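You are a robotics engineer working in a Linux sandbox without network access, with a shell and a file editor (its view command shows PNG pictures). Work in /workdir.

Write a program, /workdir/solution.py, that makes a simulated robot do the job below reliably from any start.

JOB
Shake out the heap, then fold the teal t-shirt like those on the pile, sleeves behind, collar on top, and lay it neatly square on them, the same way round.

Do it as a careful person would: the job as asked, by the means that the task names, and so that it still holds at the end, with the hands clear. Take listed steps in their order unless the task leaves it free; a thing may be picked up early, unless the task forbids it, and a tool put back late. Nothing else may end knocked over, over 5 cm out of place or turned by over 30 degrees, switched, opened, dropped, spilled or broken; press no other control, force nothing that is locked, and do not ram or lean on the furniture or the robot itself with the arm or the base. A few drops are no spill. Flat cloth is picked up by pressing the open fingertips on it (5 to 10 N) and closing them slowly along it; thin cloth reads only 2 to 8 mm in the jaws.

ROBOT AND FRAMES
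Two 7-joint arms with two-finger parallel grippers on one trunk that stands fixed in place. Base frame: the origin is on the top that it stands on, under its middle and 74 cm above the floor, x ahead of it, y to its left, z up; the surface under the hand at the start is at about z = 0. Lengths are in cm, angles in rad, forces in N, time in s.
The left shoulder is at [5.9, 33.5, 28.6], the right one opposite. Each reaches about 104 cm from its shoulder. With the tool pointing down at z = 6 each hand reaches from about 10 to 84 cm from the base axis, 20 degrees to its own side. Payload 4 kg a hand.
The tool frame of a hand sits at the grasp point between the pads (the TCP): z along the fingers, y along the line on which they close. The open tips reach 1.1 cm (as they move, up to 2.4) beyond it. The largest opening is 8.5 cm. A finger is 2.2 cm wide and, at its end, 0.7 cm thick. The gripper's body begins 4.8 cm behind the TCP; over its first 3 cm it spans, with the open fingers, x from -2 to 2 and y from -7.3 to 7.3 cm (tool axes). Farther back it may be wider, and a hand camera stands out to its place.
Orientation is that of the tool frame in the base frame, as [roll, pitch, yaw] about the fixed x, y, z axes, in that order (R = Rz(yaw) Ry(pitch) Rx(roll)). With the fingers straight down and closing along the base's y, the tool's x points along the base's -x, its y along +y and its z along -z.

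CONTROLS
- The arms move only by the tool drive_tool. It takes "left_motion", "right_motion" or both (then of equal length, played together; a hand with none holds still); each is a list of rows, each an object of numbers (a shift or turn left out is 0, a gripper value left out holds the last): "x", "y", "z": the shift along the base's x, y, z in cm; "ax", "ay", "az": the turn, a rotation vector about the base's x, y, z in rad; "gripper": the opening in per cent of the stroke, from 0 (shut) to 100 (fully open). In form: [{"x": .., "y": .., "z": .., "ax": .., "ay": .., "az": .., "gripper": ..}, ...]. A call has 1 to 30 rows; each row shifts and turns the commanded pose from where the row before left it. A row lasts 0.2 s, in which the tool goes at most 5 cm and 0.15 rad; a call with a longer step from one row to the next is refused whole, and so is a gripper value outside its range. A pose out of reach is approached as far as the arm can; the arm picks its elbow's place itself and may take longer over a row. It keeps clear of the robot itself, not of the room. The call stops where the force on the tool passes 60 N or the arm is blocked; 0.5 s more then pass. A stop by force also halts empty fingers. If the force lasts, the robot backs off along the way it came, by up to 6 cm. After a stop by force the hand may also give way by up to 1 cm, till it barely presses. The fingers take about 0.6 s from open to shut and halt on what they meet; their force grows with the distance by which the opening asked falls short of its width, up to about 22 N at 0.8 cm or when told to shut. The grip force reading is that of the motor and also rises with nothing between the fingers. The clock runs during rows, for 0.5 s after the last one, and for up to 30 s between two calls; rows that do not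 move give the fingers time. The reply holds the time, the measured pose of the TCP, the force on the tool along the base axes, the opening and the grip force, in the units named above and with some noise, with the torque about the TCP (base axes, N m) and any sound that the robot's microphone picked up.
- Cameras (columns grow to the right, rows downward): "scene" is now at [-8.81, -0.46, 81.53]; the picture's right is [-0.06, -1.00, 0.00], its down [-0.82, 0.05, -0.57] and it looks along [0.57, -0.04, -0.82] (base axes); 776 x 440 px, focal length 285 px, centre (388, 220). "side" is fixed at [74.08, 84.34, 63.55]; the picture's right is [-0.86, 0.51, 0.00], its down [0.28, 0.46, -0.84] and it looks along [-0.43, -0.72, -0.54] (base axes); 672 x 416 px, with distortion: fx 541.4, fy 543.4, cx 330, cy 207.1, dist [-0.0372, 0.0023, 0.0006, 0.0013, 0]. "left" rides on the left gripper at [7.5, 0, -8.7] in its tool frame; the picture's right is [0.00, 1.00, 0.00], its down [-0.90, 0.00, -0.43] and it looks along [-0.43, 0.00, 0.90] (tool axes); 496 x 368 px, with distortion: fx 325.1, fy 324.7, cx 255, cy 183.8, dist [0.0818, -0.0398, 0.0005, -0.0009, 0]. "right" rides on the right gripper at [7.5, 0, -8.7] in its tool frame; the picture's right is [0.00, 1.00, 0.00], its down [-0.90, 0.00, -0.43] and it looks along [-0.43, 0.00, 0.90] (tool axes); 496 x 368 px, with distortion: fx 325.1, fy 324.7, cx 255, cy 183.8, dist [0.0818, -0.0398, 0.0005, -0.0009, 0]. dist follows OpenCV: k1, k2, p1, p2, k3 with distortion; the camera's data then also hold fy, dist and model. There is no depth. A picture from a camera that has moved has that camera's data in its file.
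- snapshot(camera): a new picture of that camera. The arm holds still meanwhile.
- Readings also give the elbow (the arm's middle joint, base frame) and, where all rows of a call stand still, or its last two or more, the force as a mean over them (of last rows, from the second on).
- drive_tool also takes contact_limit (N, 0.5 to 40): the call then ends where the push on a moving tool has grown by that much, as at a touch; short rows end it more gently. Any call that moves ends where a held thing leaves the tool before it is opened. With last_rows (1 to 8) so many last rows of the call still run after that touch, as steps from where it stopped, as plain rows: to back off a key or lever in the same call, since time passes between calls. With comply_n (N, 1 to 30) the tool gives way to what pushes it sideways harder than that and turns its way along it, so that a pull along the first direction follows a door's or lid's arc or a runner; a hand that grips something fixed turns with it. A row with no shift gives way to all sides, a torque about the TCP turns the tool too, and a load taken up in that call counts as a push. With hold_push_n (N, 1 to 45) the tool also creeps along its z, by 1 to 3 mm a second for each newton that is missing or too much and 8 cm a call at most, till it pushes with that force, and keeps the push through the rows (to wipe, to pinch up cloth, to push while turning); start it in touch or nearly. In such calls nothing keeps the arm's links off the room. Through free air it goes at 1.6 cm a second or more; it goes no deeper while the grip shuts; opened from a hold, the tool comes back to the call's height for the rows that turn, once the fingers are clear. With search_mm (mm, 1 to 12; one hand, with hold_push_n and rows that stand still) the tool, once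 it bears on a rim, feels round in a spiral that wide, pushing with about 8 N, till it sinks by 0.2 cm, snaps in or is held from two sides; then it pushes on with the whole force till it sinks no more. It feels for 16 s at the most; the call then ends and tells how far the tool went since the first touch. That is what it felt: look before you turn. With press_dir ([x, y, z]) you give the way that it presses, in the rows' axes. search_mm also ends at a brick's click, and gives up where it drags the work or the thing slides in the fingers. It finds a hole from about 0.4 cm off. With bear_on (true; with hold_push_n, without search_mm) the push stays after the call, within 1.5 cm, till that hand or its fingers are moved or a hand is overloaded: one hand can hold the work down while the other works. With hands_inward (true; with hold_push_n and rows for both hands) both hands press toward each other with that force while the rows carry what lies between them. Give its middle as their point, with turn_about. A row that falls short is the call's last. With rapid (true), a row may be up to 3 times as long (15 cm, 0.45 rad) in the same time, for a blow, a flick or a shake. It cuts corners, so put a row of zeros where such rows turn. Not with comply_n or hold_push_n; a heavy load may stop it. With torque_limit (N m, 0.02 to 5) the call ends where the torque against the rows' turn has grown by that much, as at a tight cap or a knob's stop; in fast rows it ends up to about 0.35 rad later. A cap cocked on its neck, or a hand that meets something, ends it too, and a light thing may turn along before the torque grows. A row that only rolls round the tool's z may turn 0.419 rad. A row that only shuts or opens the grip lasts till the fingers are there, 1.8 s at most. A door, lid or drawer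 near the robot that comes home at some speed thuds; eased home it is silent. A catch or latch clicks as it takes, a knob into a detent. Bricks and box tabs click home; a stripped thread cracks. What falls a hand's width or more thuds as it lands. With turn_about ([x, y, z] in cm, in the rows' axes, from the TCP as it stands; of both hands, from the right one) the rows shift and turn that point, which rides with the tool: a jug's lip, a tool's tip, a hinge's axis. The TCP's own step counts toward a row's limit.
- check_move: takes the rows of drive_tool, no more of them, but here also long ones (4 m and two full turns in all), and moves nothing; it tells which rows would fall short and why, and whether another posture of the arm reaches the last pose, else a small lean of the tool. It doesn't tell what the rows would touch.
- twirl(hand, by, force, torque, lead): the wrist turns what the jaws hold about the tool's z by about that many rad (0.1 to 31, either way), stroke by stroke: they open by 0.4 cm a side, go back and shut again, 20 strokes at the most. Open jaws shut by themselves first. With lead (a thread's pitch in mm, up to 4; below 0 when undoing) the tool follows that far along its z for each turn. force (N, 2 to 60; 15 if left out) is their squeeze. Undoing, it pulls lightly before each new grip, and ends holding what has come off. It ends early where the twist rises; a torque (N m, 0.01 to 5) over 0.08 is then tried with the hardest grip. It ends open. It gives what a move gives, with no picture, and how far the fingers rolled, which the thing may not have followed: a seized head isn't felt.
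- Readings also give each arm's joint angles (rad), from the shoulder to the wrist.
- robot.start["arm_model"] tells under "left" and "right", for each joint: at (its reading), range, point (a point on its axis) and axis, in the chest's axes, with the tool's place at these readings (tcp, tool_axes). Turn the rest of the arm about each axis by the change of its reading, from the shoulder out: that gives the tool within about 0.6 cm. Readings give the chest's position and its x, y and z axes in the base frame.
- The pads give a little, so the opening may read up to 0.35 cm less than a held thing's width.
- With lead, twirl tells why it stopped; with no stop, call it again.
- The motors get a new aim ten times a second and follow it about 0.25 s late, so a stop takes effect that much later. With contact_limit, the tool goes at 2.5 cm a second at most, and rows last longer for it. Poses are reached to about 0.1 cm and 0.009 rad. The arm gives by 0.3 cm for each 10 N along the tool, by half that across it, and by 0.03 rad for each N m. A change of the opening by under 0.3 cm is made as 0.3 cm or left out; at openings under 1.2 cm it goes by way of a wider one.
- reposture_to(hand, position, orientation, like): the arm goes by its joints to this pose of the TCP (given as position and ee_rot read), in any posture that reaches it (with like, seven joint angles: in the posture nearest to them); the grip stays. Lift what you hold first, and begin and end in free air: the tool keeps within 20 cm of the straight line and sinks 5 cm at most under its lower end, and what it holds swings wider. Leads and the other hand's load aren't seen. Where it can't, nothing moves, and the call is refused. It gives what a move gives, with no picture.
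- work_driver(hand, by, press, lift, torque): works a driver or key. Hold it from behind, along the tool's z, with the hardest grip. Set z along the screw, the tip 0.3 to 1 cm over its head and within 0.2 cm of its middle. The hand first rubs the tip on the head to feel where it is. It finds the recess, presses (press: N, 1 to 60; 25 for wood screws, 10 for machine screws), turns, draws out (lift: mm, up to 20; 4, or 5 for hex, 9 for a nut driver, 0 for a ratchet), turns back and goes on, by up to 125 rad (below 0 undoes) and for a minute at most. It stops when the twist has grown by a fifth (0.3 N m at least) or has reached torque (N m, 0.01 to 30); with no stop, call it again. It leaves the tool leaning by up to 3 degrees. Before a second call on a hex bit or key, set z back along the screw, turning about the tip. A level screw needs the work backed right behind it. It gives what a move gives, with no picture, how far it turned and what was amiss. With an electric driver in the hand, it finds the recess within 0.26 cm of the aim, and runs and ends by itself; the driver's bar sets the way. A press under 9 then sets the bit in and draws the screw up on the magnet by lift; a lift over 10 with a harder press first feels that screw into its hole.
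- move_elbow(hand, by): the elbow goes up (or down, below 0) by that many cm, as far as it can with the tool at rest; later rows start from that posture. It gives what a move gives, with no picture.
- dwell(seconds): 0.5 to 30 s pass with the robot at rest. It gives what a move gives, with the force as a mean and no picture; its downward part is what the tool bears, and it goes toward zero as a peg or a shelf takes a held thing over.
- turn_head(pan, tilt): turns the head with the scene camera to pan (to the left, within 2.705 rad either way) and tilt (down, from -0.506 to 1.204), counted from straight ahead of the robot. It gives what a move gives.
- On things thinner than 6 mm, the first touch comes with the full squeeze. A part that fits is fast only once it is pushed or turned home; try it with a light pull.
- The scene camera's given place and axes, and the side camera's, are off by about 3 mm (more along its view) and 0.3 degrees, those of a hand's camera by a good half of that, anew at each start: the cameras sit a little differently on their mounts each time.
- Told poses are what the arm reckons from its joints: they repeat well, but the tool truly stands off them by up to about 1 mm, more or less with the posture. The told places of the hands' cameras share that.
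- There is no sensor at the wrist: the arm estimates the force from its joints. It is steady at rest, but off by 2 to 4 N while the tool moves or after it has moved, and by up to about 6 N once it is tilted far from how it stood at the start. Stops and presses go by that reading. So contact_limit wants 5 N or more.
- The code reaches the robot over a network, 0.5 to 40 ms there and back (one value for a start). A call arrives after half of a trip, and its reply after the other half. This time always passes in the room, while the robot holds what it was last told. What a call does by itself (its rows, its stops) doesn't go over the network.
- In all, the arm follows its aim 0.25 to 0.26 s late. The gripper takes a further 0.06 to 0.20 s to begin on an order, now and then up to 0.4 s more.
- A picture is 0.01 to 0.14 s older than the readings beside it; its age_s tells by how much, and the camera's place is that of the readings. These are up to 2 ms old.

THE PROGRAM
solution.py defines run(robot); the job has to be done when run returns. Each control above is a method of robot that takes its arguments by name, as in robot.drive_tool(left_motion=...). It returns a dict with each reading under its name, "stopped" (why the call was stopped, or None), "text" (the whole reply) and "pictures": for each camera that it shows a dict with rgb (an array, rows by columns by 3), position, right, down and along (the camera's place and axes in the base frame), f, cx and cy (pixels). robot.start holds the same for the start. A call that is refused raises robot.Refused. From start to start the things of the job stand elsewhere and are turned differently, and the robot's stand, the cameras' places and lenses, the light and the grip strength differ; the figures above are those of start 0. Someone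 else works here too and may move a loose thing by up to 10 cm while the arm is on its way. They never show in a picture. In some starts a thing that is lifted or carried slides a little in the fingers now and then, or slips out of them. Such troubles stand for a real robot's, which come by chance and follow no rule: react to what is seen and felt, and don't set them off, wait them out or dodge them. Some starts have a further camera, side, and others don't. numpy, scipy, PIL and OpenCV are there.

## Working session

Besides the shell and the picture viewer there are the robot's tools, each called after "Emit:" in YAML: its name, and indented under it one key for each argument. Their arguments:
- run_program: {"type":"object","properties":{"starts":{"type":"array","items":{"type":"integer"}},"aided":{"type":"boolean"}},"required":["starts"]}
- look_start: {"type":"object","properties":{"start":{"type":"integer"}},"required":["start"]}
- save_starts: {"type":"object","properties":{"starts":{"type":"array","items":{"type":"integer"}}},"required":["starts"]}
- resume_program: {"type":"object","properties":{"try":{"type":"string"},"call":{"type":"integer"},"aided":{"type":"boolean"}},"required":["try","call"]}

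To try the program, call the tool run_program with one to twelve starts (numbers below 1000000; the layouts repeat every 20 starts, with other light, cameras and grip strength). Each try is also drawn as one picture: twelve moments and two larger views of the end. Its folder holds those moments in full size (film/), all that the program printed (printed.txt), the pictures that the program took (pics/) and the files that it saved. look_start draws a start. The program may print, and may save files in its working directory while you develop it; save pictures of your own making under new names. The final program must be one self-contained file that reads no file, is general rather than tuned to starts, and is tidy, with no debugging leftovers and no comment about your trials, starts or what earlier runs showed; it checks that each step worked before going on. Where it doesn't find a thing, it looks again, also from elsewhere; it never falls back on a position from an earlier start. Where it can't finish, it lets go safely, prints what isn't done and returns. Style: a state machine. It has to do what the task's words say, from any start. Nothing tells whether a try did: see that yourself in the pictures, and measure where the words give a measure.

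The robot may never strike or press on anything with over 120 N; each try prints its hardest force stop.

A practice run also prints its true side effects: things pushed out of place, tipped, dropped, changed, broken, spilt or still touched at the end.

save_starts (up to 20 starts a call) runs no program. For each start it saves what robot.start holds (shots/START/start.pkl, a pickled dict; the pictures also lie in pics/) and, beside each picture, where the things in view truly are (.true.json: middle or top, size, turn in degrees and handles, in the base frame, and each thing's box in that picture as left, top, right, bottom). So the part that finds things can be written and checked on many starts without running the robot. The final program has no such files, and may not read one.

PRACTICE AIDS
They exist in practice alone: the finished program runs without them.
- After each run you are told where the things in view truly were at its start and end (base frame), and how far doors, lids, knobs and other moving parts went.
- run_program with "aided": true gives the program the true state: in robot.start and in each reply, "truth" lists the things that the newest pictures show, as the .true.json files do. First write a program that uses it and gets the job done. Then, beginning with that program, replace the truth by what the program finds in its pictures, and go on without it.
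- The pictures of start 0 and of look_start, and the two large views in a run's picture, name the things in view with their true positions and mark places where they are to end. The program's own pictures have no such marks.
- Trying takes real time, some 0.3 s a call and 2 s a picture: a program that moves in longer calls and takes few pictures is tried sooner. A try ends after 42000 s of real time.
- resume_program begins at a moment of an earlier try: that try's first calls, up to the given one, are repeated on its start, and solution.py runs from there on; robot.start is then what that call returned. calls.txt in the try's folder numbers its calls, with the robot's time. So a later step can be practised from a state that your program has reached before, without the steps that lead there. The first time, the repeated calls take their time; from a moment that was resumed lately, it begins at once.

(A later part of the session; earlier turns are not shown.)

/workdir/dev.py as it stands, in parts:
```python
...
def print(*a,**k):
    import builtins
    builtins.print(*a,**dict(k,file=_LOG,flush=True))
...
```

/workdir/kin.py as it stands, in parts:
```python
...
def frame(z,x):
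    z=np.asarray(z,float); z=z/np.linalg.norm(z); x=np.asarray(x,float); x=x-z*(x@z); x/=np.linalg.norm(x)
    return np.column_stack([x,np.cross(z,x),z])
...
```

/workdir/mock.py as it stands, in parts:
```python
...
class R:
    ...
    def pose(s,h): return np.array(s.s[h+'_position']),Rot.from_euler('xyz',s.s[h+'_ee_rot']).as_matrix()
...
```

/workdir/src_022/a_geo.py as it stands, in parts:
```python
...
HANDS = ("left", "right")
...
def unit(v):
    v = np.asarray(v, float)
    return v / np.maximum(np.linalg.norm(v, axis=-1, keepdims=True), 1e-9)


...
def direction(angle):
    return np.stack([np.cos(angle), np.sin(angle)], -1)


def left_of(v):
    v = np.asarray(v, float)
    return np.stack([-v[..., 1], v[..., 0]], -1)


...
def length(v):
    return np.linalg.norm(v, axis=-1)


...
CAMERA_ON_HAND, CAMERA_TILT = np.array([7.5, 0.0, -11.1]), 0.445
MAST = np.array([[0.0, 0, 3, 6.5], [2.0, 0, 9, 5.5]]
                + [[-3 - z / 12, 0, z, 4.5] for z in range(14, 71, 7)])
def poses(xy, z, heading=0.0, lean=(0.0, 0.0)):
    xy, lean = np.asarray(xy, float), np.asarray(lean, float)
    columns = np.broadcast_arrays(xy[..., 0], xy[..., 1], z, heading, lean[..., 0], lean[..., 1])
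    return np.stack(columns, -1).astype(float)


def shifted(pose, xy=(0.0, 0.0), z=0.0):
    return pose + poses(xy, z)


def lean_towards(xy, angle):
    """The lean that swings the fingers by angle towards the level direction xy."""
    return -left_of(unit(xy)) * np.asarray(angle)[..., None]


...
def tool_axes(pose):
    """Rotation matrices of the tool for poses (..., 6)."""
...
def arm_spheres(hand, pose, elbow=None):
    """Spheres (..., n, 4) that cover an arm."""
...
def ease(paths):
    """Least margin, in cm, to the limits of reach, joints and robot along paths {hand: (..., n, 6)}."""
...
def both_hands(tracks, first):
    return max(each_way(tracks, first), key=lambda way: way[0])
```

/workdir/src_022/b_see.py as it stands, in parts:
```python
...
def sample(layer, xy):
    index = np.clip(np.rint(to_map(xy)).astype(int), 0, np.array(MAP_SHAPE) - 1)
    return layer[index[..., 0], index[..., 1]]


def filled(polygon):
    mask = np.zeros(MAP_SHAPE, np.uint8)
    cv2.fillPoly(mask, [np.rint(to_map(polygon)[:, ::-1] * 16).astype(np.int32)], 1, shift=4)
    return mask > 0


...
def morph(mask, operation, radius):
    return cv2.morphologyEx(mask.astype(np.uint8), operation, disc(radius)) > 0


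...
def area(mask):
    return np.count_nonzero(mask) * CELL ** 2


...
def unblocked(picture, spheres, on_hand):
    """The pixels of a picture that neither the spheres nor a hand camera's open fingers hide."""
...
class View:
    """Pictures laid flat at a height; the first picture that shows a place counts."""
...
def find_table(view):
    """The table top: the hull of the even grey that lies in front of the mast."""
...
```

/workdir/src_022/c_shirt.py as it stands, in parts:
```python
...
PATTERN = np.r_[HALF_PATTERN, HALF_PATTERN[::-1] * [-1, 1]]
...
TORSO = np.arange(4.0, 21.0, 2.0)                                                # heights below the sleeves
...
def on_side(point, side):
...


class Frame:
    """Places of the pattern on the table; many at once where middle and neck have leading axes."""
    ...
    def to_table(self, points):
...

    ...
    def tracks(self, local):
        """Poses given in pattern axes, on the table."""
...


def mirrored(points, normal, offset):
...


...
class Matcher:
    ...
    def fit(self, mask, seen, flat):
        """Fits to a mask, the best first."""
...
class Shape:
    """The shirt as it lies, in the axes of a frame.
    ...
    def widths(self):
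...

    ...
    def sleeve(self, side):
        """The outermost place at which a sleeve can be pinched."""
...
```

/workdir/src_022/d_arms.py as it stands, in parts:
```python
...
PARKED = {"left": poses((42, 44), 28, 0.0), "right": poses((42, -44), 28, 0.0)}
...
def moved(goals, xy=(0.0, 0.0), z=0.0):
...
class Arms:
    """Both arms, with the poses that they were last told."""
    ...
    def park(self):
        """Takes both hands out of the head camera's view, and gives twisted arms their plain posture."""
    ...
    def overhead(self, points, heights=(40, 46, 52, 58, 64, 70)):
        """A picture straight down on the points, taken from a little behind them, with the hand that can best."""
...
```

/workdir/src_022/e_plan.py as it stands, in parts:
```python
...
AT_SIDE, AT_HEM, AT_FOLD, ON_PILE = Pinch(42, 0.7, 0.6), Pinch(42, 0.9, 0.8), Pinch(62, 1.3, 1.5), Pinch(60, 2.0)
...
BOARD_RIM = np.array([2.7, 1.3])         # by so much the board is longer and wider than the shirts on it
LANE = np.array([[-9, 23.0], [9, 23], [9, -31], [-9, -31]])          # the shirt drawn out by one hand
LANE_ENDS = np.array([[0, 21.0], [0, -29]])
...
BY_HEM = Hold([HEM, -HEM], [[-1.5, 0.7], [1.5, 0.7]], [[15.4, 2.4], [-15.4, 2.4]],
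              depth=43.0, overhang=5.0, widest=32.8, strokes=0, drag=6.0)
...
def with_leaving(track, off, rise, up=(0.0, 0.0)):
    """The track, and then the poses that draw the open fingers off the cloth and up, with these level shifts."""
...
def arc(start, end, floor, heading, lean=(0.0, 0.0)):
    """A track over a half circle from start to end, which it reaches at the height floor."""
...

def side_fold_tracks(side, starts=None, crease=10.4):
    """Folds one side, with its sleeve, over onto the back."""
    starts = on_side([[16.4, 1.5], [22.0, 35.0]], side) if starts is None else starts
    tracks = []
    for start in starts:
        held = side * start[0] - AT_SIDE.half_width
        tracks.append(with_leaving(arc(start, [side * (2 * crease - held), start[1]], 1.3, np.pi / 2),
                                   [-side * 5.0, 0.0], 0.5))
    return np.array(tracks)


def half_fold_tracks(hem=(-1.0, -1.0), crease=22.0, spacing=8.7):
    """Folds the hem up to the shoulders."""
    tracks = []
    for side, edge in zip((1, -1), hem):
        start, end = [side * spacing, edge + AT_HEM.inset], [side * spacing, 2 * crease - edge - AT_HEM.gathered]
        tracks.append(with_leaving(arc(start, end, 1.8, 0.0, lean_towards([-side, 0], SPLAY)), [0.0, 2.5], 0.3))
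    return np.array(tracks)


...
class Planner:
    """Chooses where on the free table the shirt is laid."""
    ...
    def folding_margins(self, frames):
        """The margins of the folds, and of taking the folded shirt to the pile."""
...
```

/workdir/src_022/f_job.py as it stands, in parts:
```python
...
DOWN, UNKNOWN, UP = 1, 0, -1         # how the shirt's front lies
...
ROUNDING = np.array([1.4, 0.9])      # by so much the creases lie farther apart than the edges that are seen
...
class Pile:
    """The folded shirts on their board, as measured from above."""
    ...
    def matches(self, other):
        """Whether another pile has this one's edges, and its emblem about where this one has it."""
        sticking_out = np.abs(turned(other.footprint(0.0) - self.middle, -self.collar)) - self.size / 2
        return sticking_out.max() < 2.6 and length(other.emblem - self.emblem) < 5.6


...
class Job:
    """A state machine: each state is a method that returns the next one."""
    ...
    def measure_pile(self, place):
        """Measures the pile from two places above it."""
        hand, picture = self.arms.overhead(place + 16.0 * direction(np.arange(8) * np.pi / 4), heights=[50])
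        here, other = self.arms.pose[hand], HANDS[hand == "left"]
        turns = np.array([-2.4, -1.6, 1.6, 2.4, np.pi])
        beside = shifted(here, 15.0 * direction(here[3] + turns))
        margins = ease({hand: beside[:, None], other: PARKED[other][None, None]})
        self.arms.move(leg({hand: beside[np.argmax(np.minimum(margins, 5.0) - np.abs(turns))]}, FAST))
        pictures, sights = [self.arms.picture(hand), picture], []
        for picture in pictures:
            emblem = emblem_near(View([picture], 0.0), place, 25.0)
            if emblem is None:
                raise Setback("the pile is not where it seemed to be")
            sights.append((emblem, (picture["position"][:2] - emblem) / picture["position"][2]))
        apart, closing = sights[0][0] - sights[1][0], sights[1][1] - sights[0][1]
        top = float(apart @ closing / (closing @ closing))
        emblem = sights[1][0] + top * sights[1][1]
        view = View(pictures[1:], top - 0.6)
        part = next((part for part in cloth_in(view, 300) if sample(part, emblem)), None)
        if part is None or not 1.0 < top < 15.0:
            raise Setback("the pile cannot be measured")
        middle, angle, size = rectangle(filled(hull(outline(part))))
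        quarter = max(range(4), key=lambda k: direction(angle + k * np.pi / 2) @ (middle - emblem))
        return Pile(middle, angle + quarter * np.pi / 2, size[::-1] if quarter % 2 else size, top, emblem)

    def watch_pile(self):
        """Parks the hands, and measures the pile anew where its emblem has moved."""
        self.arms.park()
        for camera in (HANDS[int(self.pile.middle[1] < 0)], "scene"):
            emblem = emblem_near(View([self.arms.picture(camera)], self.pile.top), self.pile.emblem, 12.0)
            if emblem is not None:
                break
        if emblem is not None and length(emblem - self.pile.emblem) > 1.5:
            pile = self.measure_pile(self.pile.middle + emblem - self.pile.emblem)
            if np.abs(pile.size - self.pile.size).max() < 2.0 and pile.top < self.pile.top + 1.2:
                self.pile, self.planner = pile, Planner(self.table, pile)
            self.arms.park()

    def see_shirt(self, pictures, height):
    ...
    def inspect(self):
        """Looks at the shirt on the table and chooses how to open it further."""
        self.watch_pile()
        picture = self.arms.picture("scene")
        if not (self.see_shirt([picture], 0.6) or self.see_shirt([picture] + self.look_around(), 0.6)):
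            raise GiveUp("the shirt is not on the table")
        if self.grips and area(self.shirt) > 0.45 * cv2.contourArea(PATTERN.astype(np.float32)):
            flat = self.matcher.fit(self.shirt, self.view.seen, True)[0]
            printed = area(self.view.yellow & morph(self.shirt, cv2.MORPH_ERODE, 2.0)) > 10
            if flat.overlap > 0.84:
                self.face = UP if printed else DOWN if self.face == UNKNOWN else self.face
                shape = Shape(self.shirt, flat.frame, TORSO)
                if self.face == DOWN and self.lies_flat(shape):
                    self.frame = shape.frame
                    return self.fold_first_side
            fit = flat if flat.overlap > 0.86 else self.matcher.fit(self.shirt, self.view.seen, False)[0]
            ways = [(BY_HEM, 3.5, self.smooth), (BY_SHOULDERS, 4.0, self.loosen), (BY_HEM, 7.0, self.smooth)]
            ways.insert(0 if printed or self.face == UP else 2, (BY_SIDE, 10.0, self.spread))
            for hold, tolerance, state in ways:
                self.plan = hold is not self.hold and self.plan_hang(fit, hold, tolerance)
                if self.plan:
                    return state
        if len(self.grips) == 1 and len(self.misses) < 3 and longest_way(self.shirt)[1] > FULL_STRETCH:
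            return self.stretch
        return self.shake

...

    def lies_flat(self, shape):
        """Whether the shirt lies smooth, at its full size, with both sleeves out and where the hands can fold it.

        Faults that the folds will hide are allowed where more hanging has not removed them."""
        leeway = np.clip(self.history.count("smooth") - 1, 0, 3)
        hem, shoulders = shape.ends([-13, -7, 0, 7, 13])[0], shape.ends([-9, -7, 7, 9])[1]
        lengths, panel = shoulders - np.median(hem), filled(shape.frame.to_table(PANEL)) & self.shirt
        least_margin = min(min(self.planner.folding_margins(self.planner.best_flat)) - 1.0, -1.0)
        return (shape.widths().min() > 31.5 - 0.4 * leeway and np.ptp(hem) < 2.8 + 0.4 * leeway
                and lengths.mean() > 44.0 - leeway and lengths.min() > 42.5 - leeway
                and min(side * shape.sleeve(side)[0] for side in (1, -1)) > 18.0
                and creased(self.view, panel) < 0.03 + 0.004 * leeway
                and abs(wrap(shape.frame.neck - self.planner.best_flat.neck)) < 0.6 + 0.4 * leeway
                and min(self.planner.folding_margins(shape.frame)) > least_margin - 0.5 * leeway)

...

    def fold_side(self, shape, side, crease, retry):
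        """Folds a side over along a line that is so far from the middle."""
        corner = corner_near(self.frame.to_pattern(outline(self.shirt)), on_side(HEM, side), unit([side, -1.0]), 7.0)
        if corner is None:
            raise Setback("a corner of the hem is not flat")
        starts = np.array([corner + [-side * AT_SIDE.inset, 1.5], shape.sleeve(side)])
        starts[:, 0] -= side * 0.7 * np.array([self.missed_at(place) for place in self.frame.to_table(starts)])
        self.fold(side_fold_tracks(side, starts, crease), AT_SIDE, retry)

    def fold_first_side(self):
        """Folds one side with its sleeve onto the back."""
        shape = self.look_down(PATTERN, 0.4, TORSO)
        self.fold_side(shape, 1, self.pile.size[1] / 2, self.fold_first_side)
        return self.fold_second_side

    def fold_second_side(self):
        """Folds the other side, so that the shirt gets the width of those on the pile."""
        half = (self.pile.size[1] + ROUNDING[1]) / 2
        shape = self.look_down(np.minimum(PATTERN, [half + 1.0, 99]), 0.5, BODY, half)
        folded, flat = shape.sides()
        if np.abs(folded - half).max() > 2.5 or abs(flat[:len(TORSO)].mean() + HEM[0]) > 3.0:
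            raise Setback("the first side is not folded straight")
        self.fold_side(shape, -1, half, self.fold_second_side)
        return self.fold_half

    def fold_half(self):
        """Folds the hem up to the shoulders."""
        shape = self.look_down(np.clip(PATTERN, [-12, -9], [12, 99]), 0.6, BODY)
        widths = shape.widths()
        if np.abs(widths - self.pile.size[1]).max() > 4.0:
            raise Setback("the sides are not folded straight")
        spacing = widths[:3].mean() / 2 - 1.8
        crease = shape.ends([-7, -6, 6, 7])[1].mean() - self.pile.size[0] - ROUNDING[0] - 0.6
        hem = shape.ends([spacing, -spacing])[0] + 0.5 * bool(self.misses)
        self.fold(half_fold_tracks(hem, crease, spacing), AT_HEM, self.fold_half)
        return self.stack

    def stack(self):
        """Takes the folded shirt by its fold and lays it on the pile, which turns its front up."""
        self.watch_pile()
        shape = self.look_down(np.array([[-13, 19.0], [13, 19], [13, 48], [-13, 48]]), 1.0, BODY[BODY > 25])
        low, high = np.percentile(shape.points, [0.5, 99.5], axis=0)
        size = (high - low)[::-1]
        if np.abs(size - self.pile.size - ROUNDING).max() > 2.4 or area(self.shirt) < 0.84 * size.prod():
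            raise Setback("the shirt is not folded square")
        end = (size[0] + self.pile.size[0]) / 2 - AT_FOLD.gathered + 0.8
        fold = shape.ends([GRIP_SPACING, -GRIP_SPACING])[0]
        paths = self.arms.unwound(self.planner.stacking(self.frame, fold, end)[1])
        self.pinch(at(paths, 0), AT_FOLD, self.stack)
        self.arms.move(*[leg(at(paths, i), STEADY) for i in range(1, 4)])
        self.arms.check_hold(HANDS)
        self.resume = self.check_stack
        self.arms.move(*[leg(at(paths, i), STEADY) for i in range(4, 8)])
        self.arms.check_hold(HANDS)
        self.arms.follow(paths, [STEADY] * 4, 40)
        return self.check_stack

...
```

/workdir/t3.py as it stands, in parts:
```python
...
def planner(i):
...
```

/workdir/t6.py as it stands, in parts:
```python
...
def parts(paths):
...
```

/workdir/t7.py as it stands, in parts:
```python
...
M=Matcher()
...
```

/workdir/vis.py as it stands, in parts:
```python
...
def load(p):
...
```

View /workdir/v/a.png

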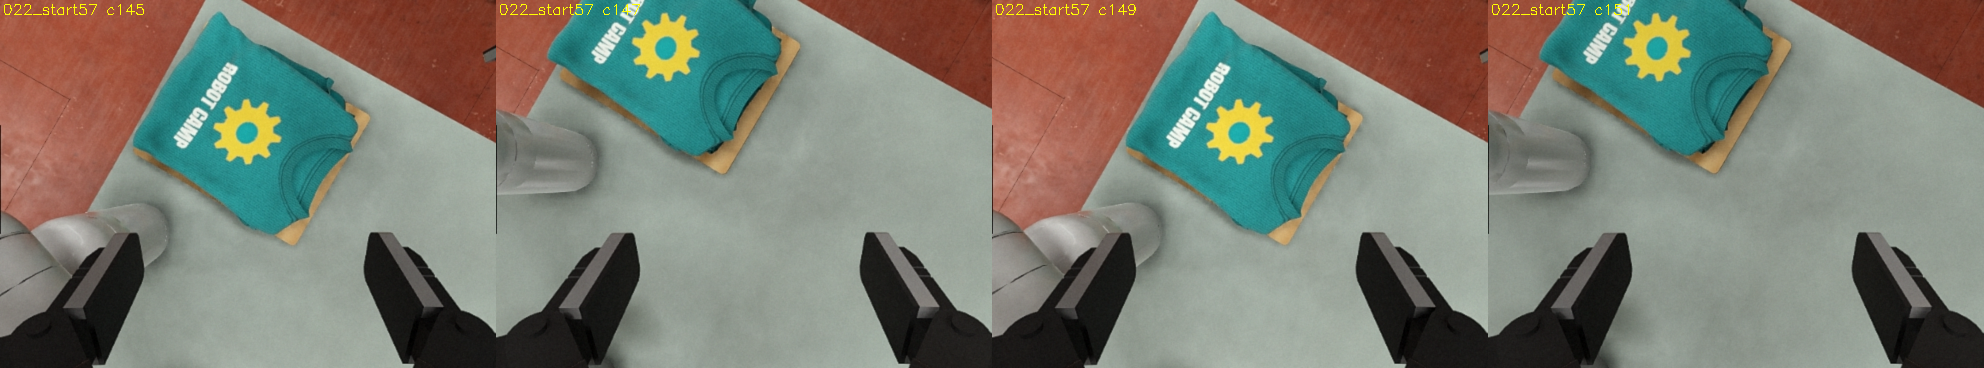

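```bash
cd /workdir && python3 - <<'E'
p='src/e_plan.py'; s=open(p).read()
a=s.index('def side_fold_tracks'); b=s.index('def half_fold_tracks')
s=s[:a]+'''def side_fold_tracks(side, starts=None, half=10.2):
    """Folds one side over onto the back, from starts at its hem and its sleeve, for a half width."""
    starts = on_side([[16.4, 1.5], [22.0, 35.0]], side) if starts is None else starts
    crease = np.c_[side * (half + TAPER[side]), starts[:, 1]]
    inward = side * left_of(unit(crease[1] - crease[0]))
    ends = mirrored(starts + AT_SIDE.half_width * inward, inward, crease[0] @ inward)
    return np.array([with_leaving(arc(start, end, 1.3, np.pi / 2), 5.0 * inward, 0.5) for start, end in zip(starts, ends)])


'''+s[b:]
s=s.replace('''LANE = np''','''# How far outside the half width each side is creased at hem and sleeve; a narrow hem stays hidden behind the chest.
TAPER = {1: np.array([0.0, 0.7]), -1: np.array([-1.2, 1.4])}
LANE = np''',1)
open(p,'w').write(s)
p='src/f_job.py'; s=open(p).read()
s=s.replace('''    def fold_side(self, shape, side, crease, retry):
        """Folds a side over along a line that is so far from the middle."""''','''    def fold_side(self, shape, side, retry):
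        """Folds a side over to the width of the pile."""''')
s=s.replace('side_fold_tracks(side, starts, crease)','side_fold_tracks(side, starts, self.pile.size[1] / 2)')
s=s.replace('self.fold_side(shape, 1, self.pile.size[1] / 2, self.fold_first_side)','self.fold_side(shape, 1, self.fold_first_side)')
s=s.replace('self.fold_side(shape, -1, half, self.fold_second_side)','self.fold_side(shape, -1, self.fold_second_side)')
s=s.replace('''        beside = shifted(here, 15.0 * direction(here[3] + turns))
''','''        ways = direction(here[3] + turns)
        beside = here + poses(13.0 * ways, 0.0, 0.0, lean_towards(-ways, 0.15))
''')
s=s.replace('sticking_out.max() < 2.6','sticking_out.max() < 3.0')
open(p,'w').write(s)
E
cat t6.py | head -40; grep -n "flat?\|fits\|lay " runs/022_start46/log.txt | tail -8 | cut -c1-160; grep -h "  pile" runs/022_start46/log.txt; ls runs/022_start46/*.pkl | tail -5; cat t28.py
```

```text
from t3 import *
def parts(paths):
    bodies=[];out={}
    for hand, path in paths.items():
        axes = tool_axes(path); wrist = path[..., :3] - WRIST_TO_TIP * axes[..., 2]; elbow = elbow_for(hand, wrist)
        span = length(wrist - SHOULDER[hand]); fore = np.einsum("...i,...ij->...j", unit(wrist - elbow), axes)
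        bend, roll = np.arccos(np.clip(fore[..., 2], -1, 1)), heading_of(fore); body = arm_spheres(hand, path, elbow); bodies.append(body)
        o = np.minimum(length(wrist[..., :2] - SHOULDER[hand][:2]), length(path[..., :2] - SHOULDER[hand][:2]))
        for k,v in dict(near=span-24.6,far=2*(72.5-span),bend=25*(2-bend),out=o-17,roll=15*(2.95-np.abs(np.unwrap(roll))),mast=gap_between(body[..., 4:, :], MAST),own=gap_between(body[..., 15:, :], body[..., :4, :])-1).items(): out[hand[0]+k]=v
    if len(bodies)==2: out['arms']=gap_between(*bodies)-2
    return {k:np.round(v,1).tolist() for k,v in out.items() if v.min()<1}
if __name__=='__main__':
  for i in (3,0,2,13,5):
    P,pile=planner(i); print(i,pile.middle,round(np.degrees(pile.collar)))
    for l in (0.6,0.8,1.0):
        m,paths=both_hands(stacking_tracks(pile,l),P.first); print('  ',l,round(m,1),parts(paths))
  print({h:p.round(1).tolist() for h,p in paths.items()})
286:  fits ['c4.06 o0.77 e41', 'c4.67 o0.75 e41'] [32.3, -4.4] 55.8
287:  fits ['c0.53 o0.93 e10', 'c0.75 o0.90 e9', 'c1.31 o0.86 e36', 'c2.26 o0.80 e48'] [34.7, -8.0] -25.0
299:  lay -2.3 [35.0, 13.0] 50.0
322:  fits ['c1.19 o0.91 e7', 'c3.21 o0.82 e47'] [36.5, 10.8] 38.5
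323:  flat? False w 32.8 hem 3.5 [43.1, 42.6, 41.4, 41.4] cr 2.9 m [2.2, -2.6, 0.7, -0.1, 11.4]
335:  lay -5.1 [37.0, 11.0] 45.0
358:  fits ['c1.79 o0.88 e10', 'c3.49 o0.81 e50'] [37.3, 10.9] 38.7
359:  flat? False w 32.1 hem 2.4 [41.7, 41.7, 40.2, 40.0] cr 0.4 m [1.4, -3.2, 1.4, -0.0, 11.6]
  pile [51.5, -10.8] collar -115.5 [22.7, 20.3] top 4.2 emblem [-2.7, 0.8]
  pile [46.7, -7.9] collar -177.0 [33.1, 38.4] top 3.9 emblem [-7.5, 2.0]
  pile [52.2, -11.5] collar -121.0 [22.6, 20.7] top 4.4 emblem [-2.7, 0.8]
  pile [45.5, -6.8] collar -168.0 [37.5, 39.6] top 4.4 emblem [-9.0, 5.5]
  pile [43.4, -15.2] collar -154.0 [42.8, 29.6] top 4.2 emblem [-13.1, 0.8]
  pile [43.1, -8.3] collar 173.0 [41.6, 40.0] top 4.4 emblem [-12.6, 0.5]
  pile [45.9, -2.1] collar 96.0 [43.9, 35.7] top 4.4 emblem [-9.1, -8.7]
  pile [46.9, -0.9] collar 167.5 [37.8, 40.8] top 4.4 emblem [-10.4, 7.3]
runs/022_start46/view_09_inspect.pkl
runs/022_start46/view_10_inspect.pkl
runs/022_start46/view_11_inspect.pkl
runs/022_start46/view_12_inspect.pkl
runs/022_start46/view_13_inspect.pkl
# which state would inspect choose now, on the saved views
from t7 import *
import re,types,collections
from multiprocessing import Pool
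r=pickle.load(open('v/fits.pkl','rb'))
PL={}
def one(x):
    f,flat,fold=x; s=int(f.split('start')[1].split('/')[0])%20
    if s not in PL: PL[s]=planner(s)
    v=pickle.load(open(f,'rb')); J=Job.__new__(Job); J.planner,J.pile=PL[s]; J.shirt=v['shirt']; J.arms=Arms.__new__(Arms)
    J.view=View([],0); J.view.seen=v['seen']; J.view.colour=v['colour']+1.; J.view.yellow=is_yellow(J.view.colour)&v['seen']
    h=[x for x in v['hist'] if x!='let_go'][-2]; J.history=v['hist']; J.misses=[]; J.grips=[0,0]
    J.hold={'smooth':BY_HEM,'spread':BY_SIDE}.get(h) if v['hist'][-2]!='let_go' else None; J.face=DOWN if J.hold else UNKNOWN
    J.watch_pile=lambda:None; J.see_shirt=lambda *a:True; J.arms.picture=lambda c:None
    J.matcher=types.SimpleNamespace(fit=lambda m,s,fl:[flat] if fl else fold); J.plan=None
    st=J.inspect().__name__; ex=''
    if st=='loosen':
        paths,first=J.plan; ex=f" e{ease(paths):.0f} L"+'/'.join(f"{J.planner.flat_lay(BY_SHOULDERS,at(paths,-1),first,sd)[0]:.0f}" for sd in(1,-1))
    if st=='fold_first_side':
        S=Shape(J.shirt,flat.frame,TORSO); hs=np.arange(26,42,2.); ex=f" {S.reach(0,1,hs).max():.0f}/{-S.reach(0,-1,hs).min():.0f}"
    return h,f"{f[6:8]}s{f.split('start')[1].split('/')[0]}#{f.split('view_')[1][:2]} {dict(smooth='H',spread='S',loosen='N',shake='sh',fold_first_side='F')[st]}{ex}"
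if __name__=='__main__':
    r=[x for x in r if x[0][5:8] in('015','019')]
    with Pool(2) as p: res=p.map(one,r,chunksize=8)
    for h in('stretch','spread','smooth'): print(h,' | '.join(t for k,t in res if k==h))
```

```bash
cd /workdir && cat > t33.py <<'E'
from t6 import *
import pickle
P,pile=planner(6)
for mid,neck in (((37.3,10.9),45),((35,11),50),((36.5,12),47)):
    f=Frame(mid,np.radians(neck)); print('frame',mid,neck)
    for side in (1,-1):
        tr=f.tracks(side_fold_tracks(side)); print(' side',side,tr[:,[0,6],:2].round().tolist())
        for first in HANDS:
            m,paths=both_hands(tr,first); print('  ',first,round(m,1),parts(paths))
E
python3 t33.py; python3 - <<'E'
import json
T=json.load(open('/workdir/shots/6/pics/000_scene.true.json')); print(T)
E
```

```text
frame (37.3, 10.9) 45
 side 1 [[[34.0, -16.0], [26.0, -8.0]], [[61.0, 4.0], [47.0, 19.0]]]
   left -6.6 {'arms': [-5.0, -5.2, -5.3, -5.2, -5.4, -5.7, -6.0, -5.4, -6.4]}
   right 7.9 {}
 side -1 [[[11.0, 7.0], [20.0, -1.0]], [[30.0, 35.0], [45.0, 23.0]]]
   left -5.9 {'lmast': [-3.5, -0.7, 2.4, 4.6, 6.3, 7.1, 6.9, 11.7, 13.9], 'rfar': [0.4, 9.7, 6.0, 8.0, 5.7, 7.7, 8.9, 9.5, 7.7], 'arms': [-2.0, -0.7, -1.0, -0.9, -2.5, -2.2, -2.3, -3.9, -5.7]}
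   right 0.1 {'lnear': [0.3, 2.5, 6.3, 10.3, 13.6, 15.7, 15.9, 20.5, 21.8]}
frame (35, 11) 50
 side 1 [[[34.0, -16.0], [26.0, -9.0]], [[60.0, 6.0], [44.0, 19.0]]]
   left -6.2 {'arms': [-5.4, -5.7, -5.7, -5.5, -5.5, -5.7, -6.0, -5.8, -6.1]}
   right 7.0 {}
 side -1 [[[9.0, 5.0], [19.0, -2.0]], [[26.0, 34.0], [41.0, 23.0]]]
   left -6.1 {'lmast': [-4.7, -1.3, 2.1, 4.3, 6.4, 7.3, 7.1, 12.1, 13.9], 'arms': [-2.9, -1.8, -1.6, -2.8, -2.8, -2.9, -3.3, -4.8, -5.9]}
   right -4.3 {'rmast': [-1.1, -0.0, 2.1, 4.3, 6.5, 7.7, 7.9, 12.5, 13.9], 'lnear': [-4.0, -1.5, 2.7, 6.9, 10.3, 12.3, 12.6, 17.3, 18.7]}
frame (36.5, 12) 47
 side 1 [[[34.0, -15.0], [26.0, -8.0]], [[61.0, 6.0], [46.0, 20.0]]]
   left -7.0 {'arms': [-5.6, -5.8, -5.8, -5.6, -5.7, -6.1, -6.5, -5.8, -6.8]}
   right 8.4 {}
 side -1 [[[10.0, 7.0], [20.0, -1.0]], [[29.0, 36.0], [43.0, 24.0]]]
   left -6.3 {'lmast': [-3.8, -0.9, 2.2, 4.4, 6.0, 6.8, 6.6, 11.4, 13.7], 'rfar': [-0.2, 9.1, 5.4, 7.3, 9.6, 6.8, 8.1, 8.5, 6.8], 'arms': [-2.2, -1.2, -1.5, -1.4, -1.3, -2.6, -2.7, -4.3, -6.2]}
   right -1.4 {'lnear': [-1.2, 1.1, 5.0, 8.9, 12.2, 14.2, 14.4, 19.0, 20.4]}
{'time_s': 0.0, 'things': [{'name': 'teal t-shirt', 'centre': [17.1, -15.0, 3.5], 'corners': [[19.9, -27.4, 0.4], [26.1, -9.9, 0.6], [14.7, -3.4, 0.9], [8.3, -18.2, 1.0]], 'top_z': 12.7, 'own_corners': [[22.4, -21.0, 0.2], [15.8, -16.9, 0.1], [22.8, -6.8, 0.1], [16.2, -24.4, 0.4]], 'lies_open': 0.17, 'neck': [14.3, -4.8, 0.2], 'box': [326, 186, 404, 252]}, {'name': 'folded teal t-shirt', 'centre': [51.5, -11.0, 3.9], 'size': [21.5, 24.4, 2.1], 'yaw': 154.0, 'tilt': 0, 'foot_top_z': [2.9, 4.9], 'box': [252, 104, 334, 166]}, {'name': 'folded teal t-shirt', 'centre': [51.0, -11.9, 1.8], 'size': [21.5, 24.4, 2.1], 'yaw': 152.0, 'tilt': 0, 'foot_top_z': [0.6, 3.0], 'box': [256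, 113, 336, 170]}, {'name': 'shirt board', 'centre': [51.3, -10.5, 0.4], 'size': [23.0, 28.5, 0.8], 'yaw': 153.0, 'tilt': 0, 'foot_top_z': [0.0, 0.8], 'box': [246, 107, 345, 180]}]}
```

```bash
cd /workdir && python3 - <<'E'
p='src/f_job.py'; s=open(p).read()
def rep(a,b):
    global s
    assert s.count(a)==1,(s.count(a),a); s=s.replace(a,b)
rep('''    def watch_pile(self):
        """Parks the hands, and measures the pile anew where its emblem has moved."""''','''    def watch_pile(self, tolerance):
        """Parks the hands, and measures the pile anew where its emblem has moved by the tolerance.

        Where the shirt touches the pile and spoils its outline, the emblem alone tells where it is."""''')
rep('''        if emblem is not None and length(emblem - self.pile.emblem) > 1.5:
            pile = self.measure_pile(self.pile.middle + emblem - self.pile.emblem)
            if np.abs(pile.size - self.pile.size).max() < 2.0 and pile.top < self.pile.top + 1.2:
                self.pile, self.planner = pile, Planner(self.table, pile)
            self.arms.park()
''','''        if emblem is not None and length(emblem - self.pile.emblem) > tolerance:
            old, new = self.pile, self.measure_pile(self.pile.middle + emblem - self.pile.emblem)
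            if np.abs(new.size - old.size).max() > 1.2:
                new = Pile(old.middle + new.emblem - old.emblem, old.collar, old.size, new.top, new.emblem)
            if abs(new.top - old.top) < 1.2:
                self.pile, self.planner = new, Planner(self.table, new)
            self.arms.park()
''')
rep('''        """Looks at the shirt on the table and chooses how to open it further."""
        self.watch_pile()''','''        """Looks at the shirt on the table and chooses how to open it further."""
        self.watch_pile(1.5)''')
rep('''front up."""
        self.watch_pile()''','''front up."""
        self.watch_pile(0.7)''')
rep('''    def lies_flat(self, shape):''','''    def neck_end(self, shape, across, full):
        """Where the shirt ends at the neck; what hangs over the table's edge there is taken to be its full length."""
        near, far = shape.ends(across)
        hanging = sample(self.planner.on_table, shape.frame.to_table(np.c_[across, far])) < 0.5
        return np.where(hanging, np.clip(np.median(near) + full, far, far + 6.0), far)

    def lies_flat(self, shape):''')
rep('''shape.ends([-13, -7, 0, 7, 13])[0], shape.ends([-9, -7, 7, 9])[1]''','''shape.ends([-13, -7, 0, 7, 13])[0], self.neck_end(shape, [-9, -7, 7, 9], 45.5)''')
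rep('''crease = shape.ends([-7, -6, 6, 7])[1].mean() -''','''crease = self.neck_end(shape, [-7, -6, 6, 7], 46.9).mean() -''')
rep('''        size = (high - low)[::-1]
        if np.abs(size - self.pile.size - ROUNDING).max() > 2.4 or area(self.shirt) < 0.84 * size.prod():
''','''        wanted = self.pile.size + ROUNDING
        size = [max(high[1], self.neck_end(shape, [-8, 8], wanted[0]).mean()) - low[1], high[0] - low[0]]
        if np.abs(size - wanted).max() > 2.4 or area(self.shirt) < 0.84 * np.prod(high - low):
''')
open(p,'w').write(s)
E
grep -h "emblem off" runs/022_start*/log.txt | sort | uniq -c | sort -rn | head -30; for s in 42 43 44 45 48 54 55 56 57 58 59; do sed -n '/STATE stack/,/STATE check/p' runs/022_start$s/log.txt | grep "emblem off"; done; cat t7.py; sed -n 1,200p mock.py | cut -c1-220
```

```text
     13   emblem off None
      5   emblem off [1.5, -1.0]
      2   emblem off [1.4, -1.1]
      2   emblem off [0.5, -0.3]
      2   emblem off [-0.1, 0.6]
      1   emblem off [0.6, 0.0]
      1   emblem off [0.6, -0.3]
      1   emblem off [-0.1, 0.7]
  emblem off [-0.1, 0.7]
from t3 import *
import pickle,glob
def load_job(run,n,layout):
    v=pickle.load(open(glob.glob(f'runs/{run}/view_{n:02d}*')[0],'rb'))
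    J=Job.__new__(Job); J.planner,J.pile=planner(layout); J.shirt=v['shirt']; J.matcher=M
    J.view=View([],0); J.view.seen=v['seen']; J.view.colour=v['colour']+1.; J.arms=Arms.__new__(Arms); return J,v
M=Matcher()
if __name__=='__main__':
    J,v=load_job('mock_3_1',2,3); J.face=1
    flat=M.fit(J.shirt,v['seen'],True)[0]; fit=min([flat]+M.fit(J.shirt,v['seen'],False),key=lambda f:f.cost)
    print(fit.overlap,fit.frame.middle,np.degrees(fit.frame.neck),fit.fold,[ (J.corner(fit,p,6.5),fit.cover(p),fit.beyond_fold(p)) for p in (HEM,-HEM)], v['T']['own_corners'])
    print(J.plan_hang(fit,BY_HEM))
import pickle,sys,os,json,runpy,numpy as np,cv2
sys.path.insert(0,'/workdir')
from kin import *
import vis
from scipy.spatial import Delaunay
HALF=np.array([[17,0],[17,26.5],[20.6,25.2],[27.5,33],[16.3,41.8],[6.5,45.5],[2.5,44]]); PAT=np.r_[HALF,HALF[::-1]*[-1,1]]
FLAT=eval(os.environ.get('FLAT','None'))
class Cloth:
    def __init__(s,c,seed,FLAT=None):
        rim=np.concatenate([np.linspace(a,b,int(np.linalg.norm(b-a)/2)+1,endpoint=False) for a,b in zip(PAT,np.roll(PAT,-1,0))])
        ins=lambda p:cv2.pointPolygonTest(PAT.astype(np.float32),(float(p[0]),float(p[1])),True)
        g=[(u+(j%2),v) for j,v in enumerate(np.arange(0,46,1.75)) for u in np.arange(-28,28,2.)]
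        s.uv=np.r_[rim,[p for p in g if ins(p)>1.0]]; t=Delaunay(s.uv).simplices; s.t=np.array([k for k in t if ins(s.uv[k].mean(0))>0.05])
        e=np.unique(np.sort(np.r_[s.t[:,:2],s.t[:,1:],s.t[:,::2]],1),axis=0); D=np.linalg.norm(s.uv[:,None]-s.uv,axis=2)
        b=np.argwhere(np.triu((D>3.2)&(D<3.7))); s.e=np.r_[e,b]; s.k=np.r_[np.ones(len(e)),np.full(len(b),0.004)]; s.l=D[s.e[:,0],s.e[:,1]]; s.D=D
        r=np.random.RandomState(seed); s.x=np.c_[s.uv-[0,23],np.full(len(s.uv),.3)]
        for i in range(0 if FLAT else 4):
            a=r.rand()*6.28; n=np.array([np.cos(a),np.sin(a),0]); s.x-=np.r_[s.x.mean(0)[:2],0]; d=s.x@n-r.rand()*4; m=d>0; s.x[m]-=2*d[m,None]*n; s.x[m,2]+=.01
        s.x[:,:2]+=c[:2]-s.x[:,:2].mean(0)
        if FLAT: a=np.radians(FLAT[2]-90); s.x[:,:2]=(s.uv-[0,23])@np.array([[np.cos(a),np.sin(a)],[-np.sin(a),np.cos(a)]])+FLAT[:2]
        s.v=np.zeros_like(s.x); s.held={}; s.order=r.rand(len(s.x))*0; s.time=0
        import scipy.sparse as sp
        n=len(s.e); s.G=sp.csr_matrix((np.r_[np.ones(n),-np.ones(n)],(np.r_[np.arange(n),np.arange(n)],np.r_[s.e[:,0],s.e[:,1]]))); s.GT=s.G.T.tocsr()
    def step(s,tips0,tips1,floor):
        if not s.held and np.abs(s.v).max()<1: return
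        N=100; dt=.2/N
        for i in range(N):
            s.v[:,2]-=981*dt; s.v*=0.992; p=s.x+s.v*dt
            for it in range(3):
                for h,(idx,off) in s.held.items(): p[idx]=tips0[h][0]+(tips1[h][0]-tips0[h][0])*(i+1)/N+off@tips1[h][1].T
                d=s.G@p; L=np.sqrt((d*d).sum(1))+1e-9; p-=s.GT@(d*(s.k*(L-s.l)/L*0.25)[:,None])
            fl=floor(p); pen=fl-p[:,2]; m=(pen>0)&(s.x[:,2]>fl-1); dxy=(p-s.x)[m,:2]; n=np.linalg.norm(dxy,axis=1)+1e-9
            p[m,:2]-=dxy*np.minimum(1,0.9*pen[m]/n)[:,None]; p[m,2]=fl[m]
            s.v=(p-s.x)/dt; s.x=p
        s.time+=.2; s.order[s.x[:,2]>floor(s.x)+.7]=s.time
class R:
    class Refused(Exception): pass
    def __init__(s,i,seed):
        s.start=pickle.load(open(f'/workdir/shots/{i}/start.pkl','rb')); T=json.load(open(f'/workdir/shots/{i}/pics/000_scene.true.json'))['things']
        s.s=dict(s.start,text=''); s.arm={h:Arm(s.start['arm_model'][h],np.array(s.start['chest position'])) for h in('left','right')}
        s.c=Cloth(np.array(T[0]['centre']),seed); s.pc=np.array(T[1]['centre'][:2]); s.pa=np.radians(T[1]['yaw']+90); s.cams=s.start['pictures']; s.n=0
        s.table=np.array([[81,-7],[23,-63],[-65,26],[-7,82.]]) if i==6 else np.array([[83,10],[-5,-78],[-65,-18],[23,70.]])
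        s.turn_head(0,1); s.ax=np.array([[np.cos(s.pa),np.sin(s.pa)],[-np.sin(s.pa),np.cos(s.pa)]])
    def floor(s,p):
        q=np.abs((p[:,:2]-s.pc)@s.ax.T); return np.where((q[:,0]<12.2)&(q[:,1]<10.7),5.2,0.3)
    def pose(s,h): return np.array(s.s[h+'_position']),Rot.from_euler('xyz',s.s[h+'_ee_rot']).as_matrix()
    def tips(s): return {h:(s.pose(h)[0]+2.4*s.pose(h)[1][:,2],s.pose(h)[1]) for h in('left','right')}
    def drive_tool(s,left_motion=None,right_motion=None,rapid=False,contact_limit=None,hold_push_n=None,**k):
        M={h:m for h,m in(('left',left_motion),('right',right_motion)) if m}; n=len(next(iter(M.values()))); assert n<=30 and all(len(m)==n for m in M.values()); s.s['stopped']=None
        json.dumps(M)
        for i in range(n):
            t0=s.tips()
            for h,rows in M.items():
                r=rows[i]; p,Rm=s.pose(h); q=np.array(s.s[h+'_joint angles'])
                d=np.array([r.get(a,0) for a in 'xyz']); w=np.array([r.get('a'+a,0) for a in 'xyz'])
                assert np.linalg.norm(d)<=(15 if rapid else 5) and np.linalg.norm(w)<=(.45 if rapid else .15)
                p=p+d; Rm=rotv(w)@Rm
                if hold_push_n: p[2]=(s.floor(p[None])[0]+0.1)-2.4*Rm[2,2]
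                q0=q.copy(); q0[2]=0; q,e=s.arm[h].ik(p,Rm,q,q0=q0)
                if e>0.02: print('IK short',s.n,h,p.round(1),round(e,2),q.round(2))
                s.s[h+'_position']=p.tolist(); s.s[h+'_ee_rot']=Rot.from_matrix(Rm).as_euler('xyz').tolist(); s.s[h+'_joint angles']=q.tolist(); s.s[h+'_elbow']=s.arm[h].fk(q)[2][3].tolist()
                if 'gripper' in r:
                    assert 0<=r['gripper']<=100
                    if r['gripper']==0 and h not in s.c.held and s.s[h+'_grip_width']>0:
                        l=(s.c.x-(p+2.4*Rm[:,2]))@Rm; idx=np.where((np.abs(l[:,0])<1.6)&(np.abs(l[:,1])<2.2)&(np.abs(l[:,2])<2.5))[0]
                        s.s[h+'_grip_width']=0.4 if len(idx) else 0
                        if len(idx):
                            d=s.c.x[idx]-s.c.x.mean(0); far=l[idx,1]*np.sign(l[:,1].mean()); off=np.c_[l[idx,0],np.zeros(len(idx)),-(far.max()-far)*0.8-0.3]; s.c.held[h]=(idx,off)
                    elif r['gripper']>0: s.c.held.pop(h,None); s.s[h+'_grip_width']=r['gripper']*.085
            s.c.step(t0,s.tips(),s.floor); s.s['clock']+=.2
            if contact_limit and len(s.c.held)==2:
                a,b=[v[0] for v in s.c.held.values()]
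                if (np.linalg.norm(s.c.x[a][:,None]-s.c.x[b],axis=2)-s.c.D[np.ix_(a,b)]).max()>1: s.s['stopped']='contact'; break
        for i in range(2): s.c.step(s.tips(),s.tips(),s.floor)
        s.s['clock']+=.5; s.n+=1; return dict(s.s)
    def snapshot(s,camera):
        c=dict(s.cams[camera]); s.n+=1; s.k=getattr(s,'k',0)+1
        if FLAT and s.k==5: s.c=Cloth(np.zeros(3),0,FLAT)
        if camera in('left','right'):
            p,Rm=s.pose(camera); c.update(position=p+Rm@[7.5,0,-8.7],right=Rm@[0,1,0],down=Rm@[-.902,0,-.432],along=Rm@[-.432,0,.902])
        im=np.zeros_like(c['rgb']); im[:]=(150,60,50)
        def poly(P,col):
            u,v=vis.project(dict(c,dist=None) if len(P)>30 else c,P)
            if u.min()>-9e3: cv2.fillPoly(im,[(np.c_[u,v]*16).astype(np.int32)],col,shift=4)
        T=np.concatenate([np.linspace(a,b,10) for a,b in zip(s.table,np.roll(s.table,-1,0))]); T[:,0]=np.maximum(T[:,0],-20); T=np.c_[T,np.zeros(len(T))]
        u,v=vis.project(dict(c,dist=None),T); k=u>-9e3; cv2.fillConvexPoly(im,cv2.convexHull(np.c_[u,v][k].astype(np.int32)),(140,160,158))
        box=np.array([[1,1],[1,-1],[-1,-1],[-1,1.]]); W=lambda q,z:np.c_[s.pc+q@s.ax,np.full(len(q),z)]
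        poly(W(box*[14.2,11.5],.8),(200,155,100))
        for z in np.arange(1,5,.5): poly(W(box*[12.2,10.7],z),(30,120,128))
        a=np.linspace(0,6.28,20); poly(W(np.c_[np.cos(a),np.sin(a)]*4-[3.4,0],4.6),(225,200,40))
        X=s.c.x[s.c.t]; U=s.c.uv[s.c.t]; nrm=np.cross(X[:,1]-X[:,0],X[:,2]-X[:,0]); sg=np.sign(np.cross(np.c_[U[:,1]-U[:,0],np.zeros(len(U))],np.c_[U[:,2]-U[:,0],np.zeros(len(U))])[:,2])
        front=(nrm*(c['position']-X[:,0])).sum(1)*sg<0; u,v=vis.project(c,X); ord_=np.argsort(X[:,:,2].mean(1).round(0)+1e-4*s.c.order[s.c.t].mean(1))
        for k in ord_:
            if u[k].min()>-9e3: cv2.fillConvexPoly(im,(np.c_[u[k],v[k]]*16).astype(np.int32),(225,200,40) if front[k] and np.linalg.norm(U[k].mean(0)-[0,30])<4 else ((35,135,140) if front[k] else (28,115,122)),shift=4)
        if camera in('left','right'): im[235:,:135]=20; im[235:,375:]=20
        c['rgb']=im; vis.save(f'pics/{s.n:03d}_{camera}.png',im); a={}; a['pictures']={camera:c}
        K=lambda p:s.c.x[np.argmin(np.linalg.norm(s.c.uv-p,axis=1))].round(1).tolist()
        a['truth']=[dict(name='teal t-shirt',own_corners=[K(p) for p in([17,0],[-17,0],[27.5,33],[-27.5,33])],neck=K([0,44]),lies_open=0,top_z=0)]; return a
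    def turn_head(s,pan,tilt):
        c=dict(s.cams['scene']); f=np.array([np.cos(pan),np.sin(pan),0]); z=np.array([0,0,1.])
        c.update(position=np.array([-9.1,0,81.2]),right=np.cross(f,z),along=f*np.cos(tilt)-z*np.sin(tilt),down=-f*np.sin(tilt)-z*np.cos(tilt)); s.cams=dict(s.cams,scene=c); s.n+=1; return dict(s.s)
    def reposture_to(s,hand,position,orientation,like):
        q,e=s.arm[hand].ik(np.array(position),Rot.from_euler('xyz',orientation).as_matrix(),np.array(like)); print('reposture',hand,q.round(2),round(e,3))
        s.s[hand+'_position']=list(position); s.s[hand+'_ee_rot']=list(orientation); s.s[hand+'_joint angles']=q.tolist(); s.s[hand+'_elbow']=s.arm[hand].fk(q)[2][3].tolist(); s.s['clock']+=2; s.n+=1; return dict(s.s)
    def move_elbow(s,hand,by): print('move_elbow',hand); s.n+=1; return dict(s.s)
    def dwell(s,seconds): return dict(s.s)
if __name__=='__main__':
    d=f'/workdir/runs/mock_{sys.argv[1]}_{sys.argv[2]}'; os.system(f'rm -rf {d}; mkdir -p {d}/pics'); os.chdir(d)
    runpy.run_path('/workdir/solution.py',init_globals=dict(PRE=[np.zeros(2)]*2 if FLAT else []))['run'](R(int(sys.argv[1]),int(sys.argv[2])))
```

```bash
cd /workdir && cat > t34.py <<'E'
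from t7 import *
import types,re
d='runs/022_start46'; fs=sorted(glob.glob(d+'/snap_*scene.pkl'))
def pic(f):
    p=dict(list(pickle.load(open(f,'rb'))['pictures'].values())[0]); p['free']=unblocked(p,np.concatenate([MAST[:6]]+[arm_spheres(h,PARKED[h]) for h in HANDS]),False); return p
J=Job.__new__(Job); J.table=find_table(View([pic(fs[0])],0.0)); J.pile=Pile(np.array([53.4,-12.3]),np.radians(-117),np.array([22.7,20.3]),4.2,np.array([54,-10.])); J.planner=Planner(J.table,J.pile); J.matcher=M
print(J.planner.best_flat.middle,np.degrees(J.planner.best_flat.neck),[np.round(m,1) for m in J.planner.folding_margins(J.planner.best_flat)])
J.arms=Arms.__new__(Arms); J.watch_pile=lambda t:None; J.misses=[]; J.grips=[0,0]
for f,hold in ((fs[-1],BY_HEM),):
    J.arms.picture=lambda c:pic(f); J.hold=hold; J.face=DOWN; J.history=['smooth']
    print(f,J.inspect().__name__)
    S=Shape(J.shirt,M.fit(J.shirt,J.view.seen,True)[0].frame,TORSO); print(S.frame.middle,np.degrees(S.frame.neck),S.ends([-13,-7,0,7,13]).round(1),J.neck_end(S,[-9,-7,7,9],45.5).round(1),S.sleeve(1),S.sleeve(-1),S.widths().round(1),sample(J.planner.on_table,S.frame.to_table(np.c_[[-9,-7,7,9],S.ends([-9,-7,7,9])[1]])))
    im=np.clip(J.view.colour,0,255).astype(np.uint8); im[~J.view.seen]//=3
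    for m,c in ((J.table,(255,255,0)),(J.shirt,(255,0,0)),(filled(S.frame.to_table(PATTERN)),(0,0,255))): im[m&~morph(m,cv2.MORPH_ERODE,.25)]=c
    cv2.imwrite('v/a.png',cv2.resize(im[40:400,150:520][::-1,::-1,::-1],None,fx=2,fy=2))
# second view
for i in range(20):
    P,pile=planner(i); A=Arms.__new__(Arms); A.twisted=lambda h:False; A.pose=dict(PARKED); A.travel=lambda g,grip=0:A.pose.update(g); A.picture=lambda h:None
    hand,_=A.overhead(pile.middle+16*direction(np.arange(8)*np.pi/4),heights=[50]); here=A.pose[hand]; other=HANDS[hand=='left']
    turns=np.array([-2.4,-1.6,1.6,2.4,np.pi]); ways=direction(here[3]+turns); beside=here+poses(13*ways,0,0,lean_towards(-ways,.15))
    mg=ease({hand:beside[:,None],other:PARKED[other][None,None]}); k=np.argmax(np.minimum(mg,5)-np.abs(turns)); ax=tool_axes(beside[k]); cam=beside[k,:3]+ax@CAMERA_ON_HAND
    q=(np.r_[pile.middle,7.5]-cam)@ax; z=q@[-.432,0,.902]
    print(i,hand[0],turns[k].round(1),mg[k].round(1),'px',round(255+325*q[1]/z),round(184+325*(q@[-.902,0,-.432])/z),end=' | ')
E
python3 t34.py
```

```text
[37.  9.] 50.0 [np.float64(0.5), np.float64(-2.3), np.float64(3.3), np.float64(1.2), np.float64(11.0)]
runs/022_start46/snap_349_scene.pkl fold_first_side
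[35.99542837 12.1322153 ] 405.760319841595 [[ 1.5  0.9  1.   0.9  1. ]
 [42.  41.9 41.5 41.6 41.7]] [46.4 46.4 46.4 46.4] [24.7110977  36.68981918] [-22.41013568  37.56266781] [35.  35.2 35.  34.8 34.8 35.  35.  34.5 33.8] [-0.575      -0.42422497 -0.225      -0.225     ]
0 l -1.6 7.5 px 194 124 | 1 r -1.6 6.3 px 194 124 | 2 l -1.6 7.4 px 194 124 | 3 r -1.6 7.5 px 194 124 | 4 r -1.6 8.2 px 194 124 | 5 r -1.6 6.0 px 194 124 | 6 l -1.6 15.6 px 193 161 | 7 r -1.6 9.2 px 194 124 | 8 r -1.6 5.8 px 194 124 | 9 r -2.4 13.5 px 216 84 | 10 r -1.6 7.2 px 194 124 | 11 r -1.6 7.0 px 194 124 | 12 r -1.6 7.6 px 194 124 | 13 r -1.6 12.4 px 194 124 | 14 r -1.6 7.2 px 194 124 | 15 l -1.6 7.5 px 194 124 | 16 r -1.6 11.9 px 194 124 | 17 r -1.6 4.2 px 194 124 | 18 l 1.6 7.0 px 317 161 | 19 r -1.6 8.8 px 194 124 | 
```

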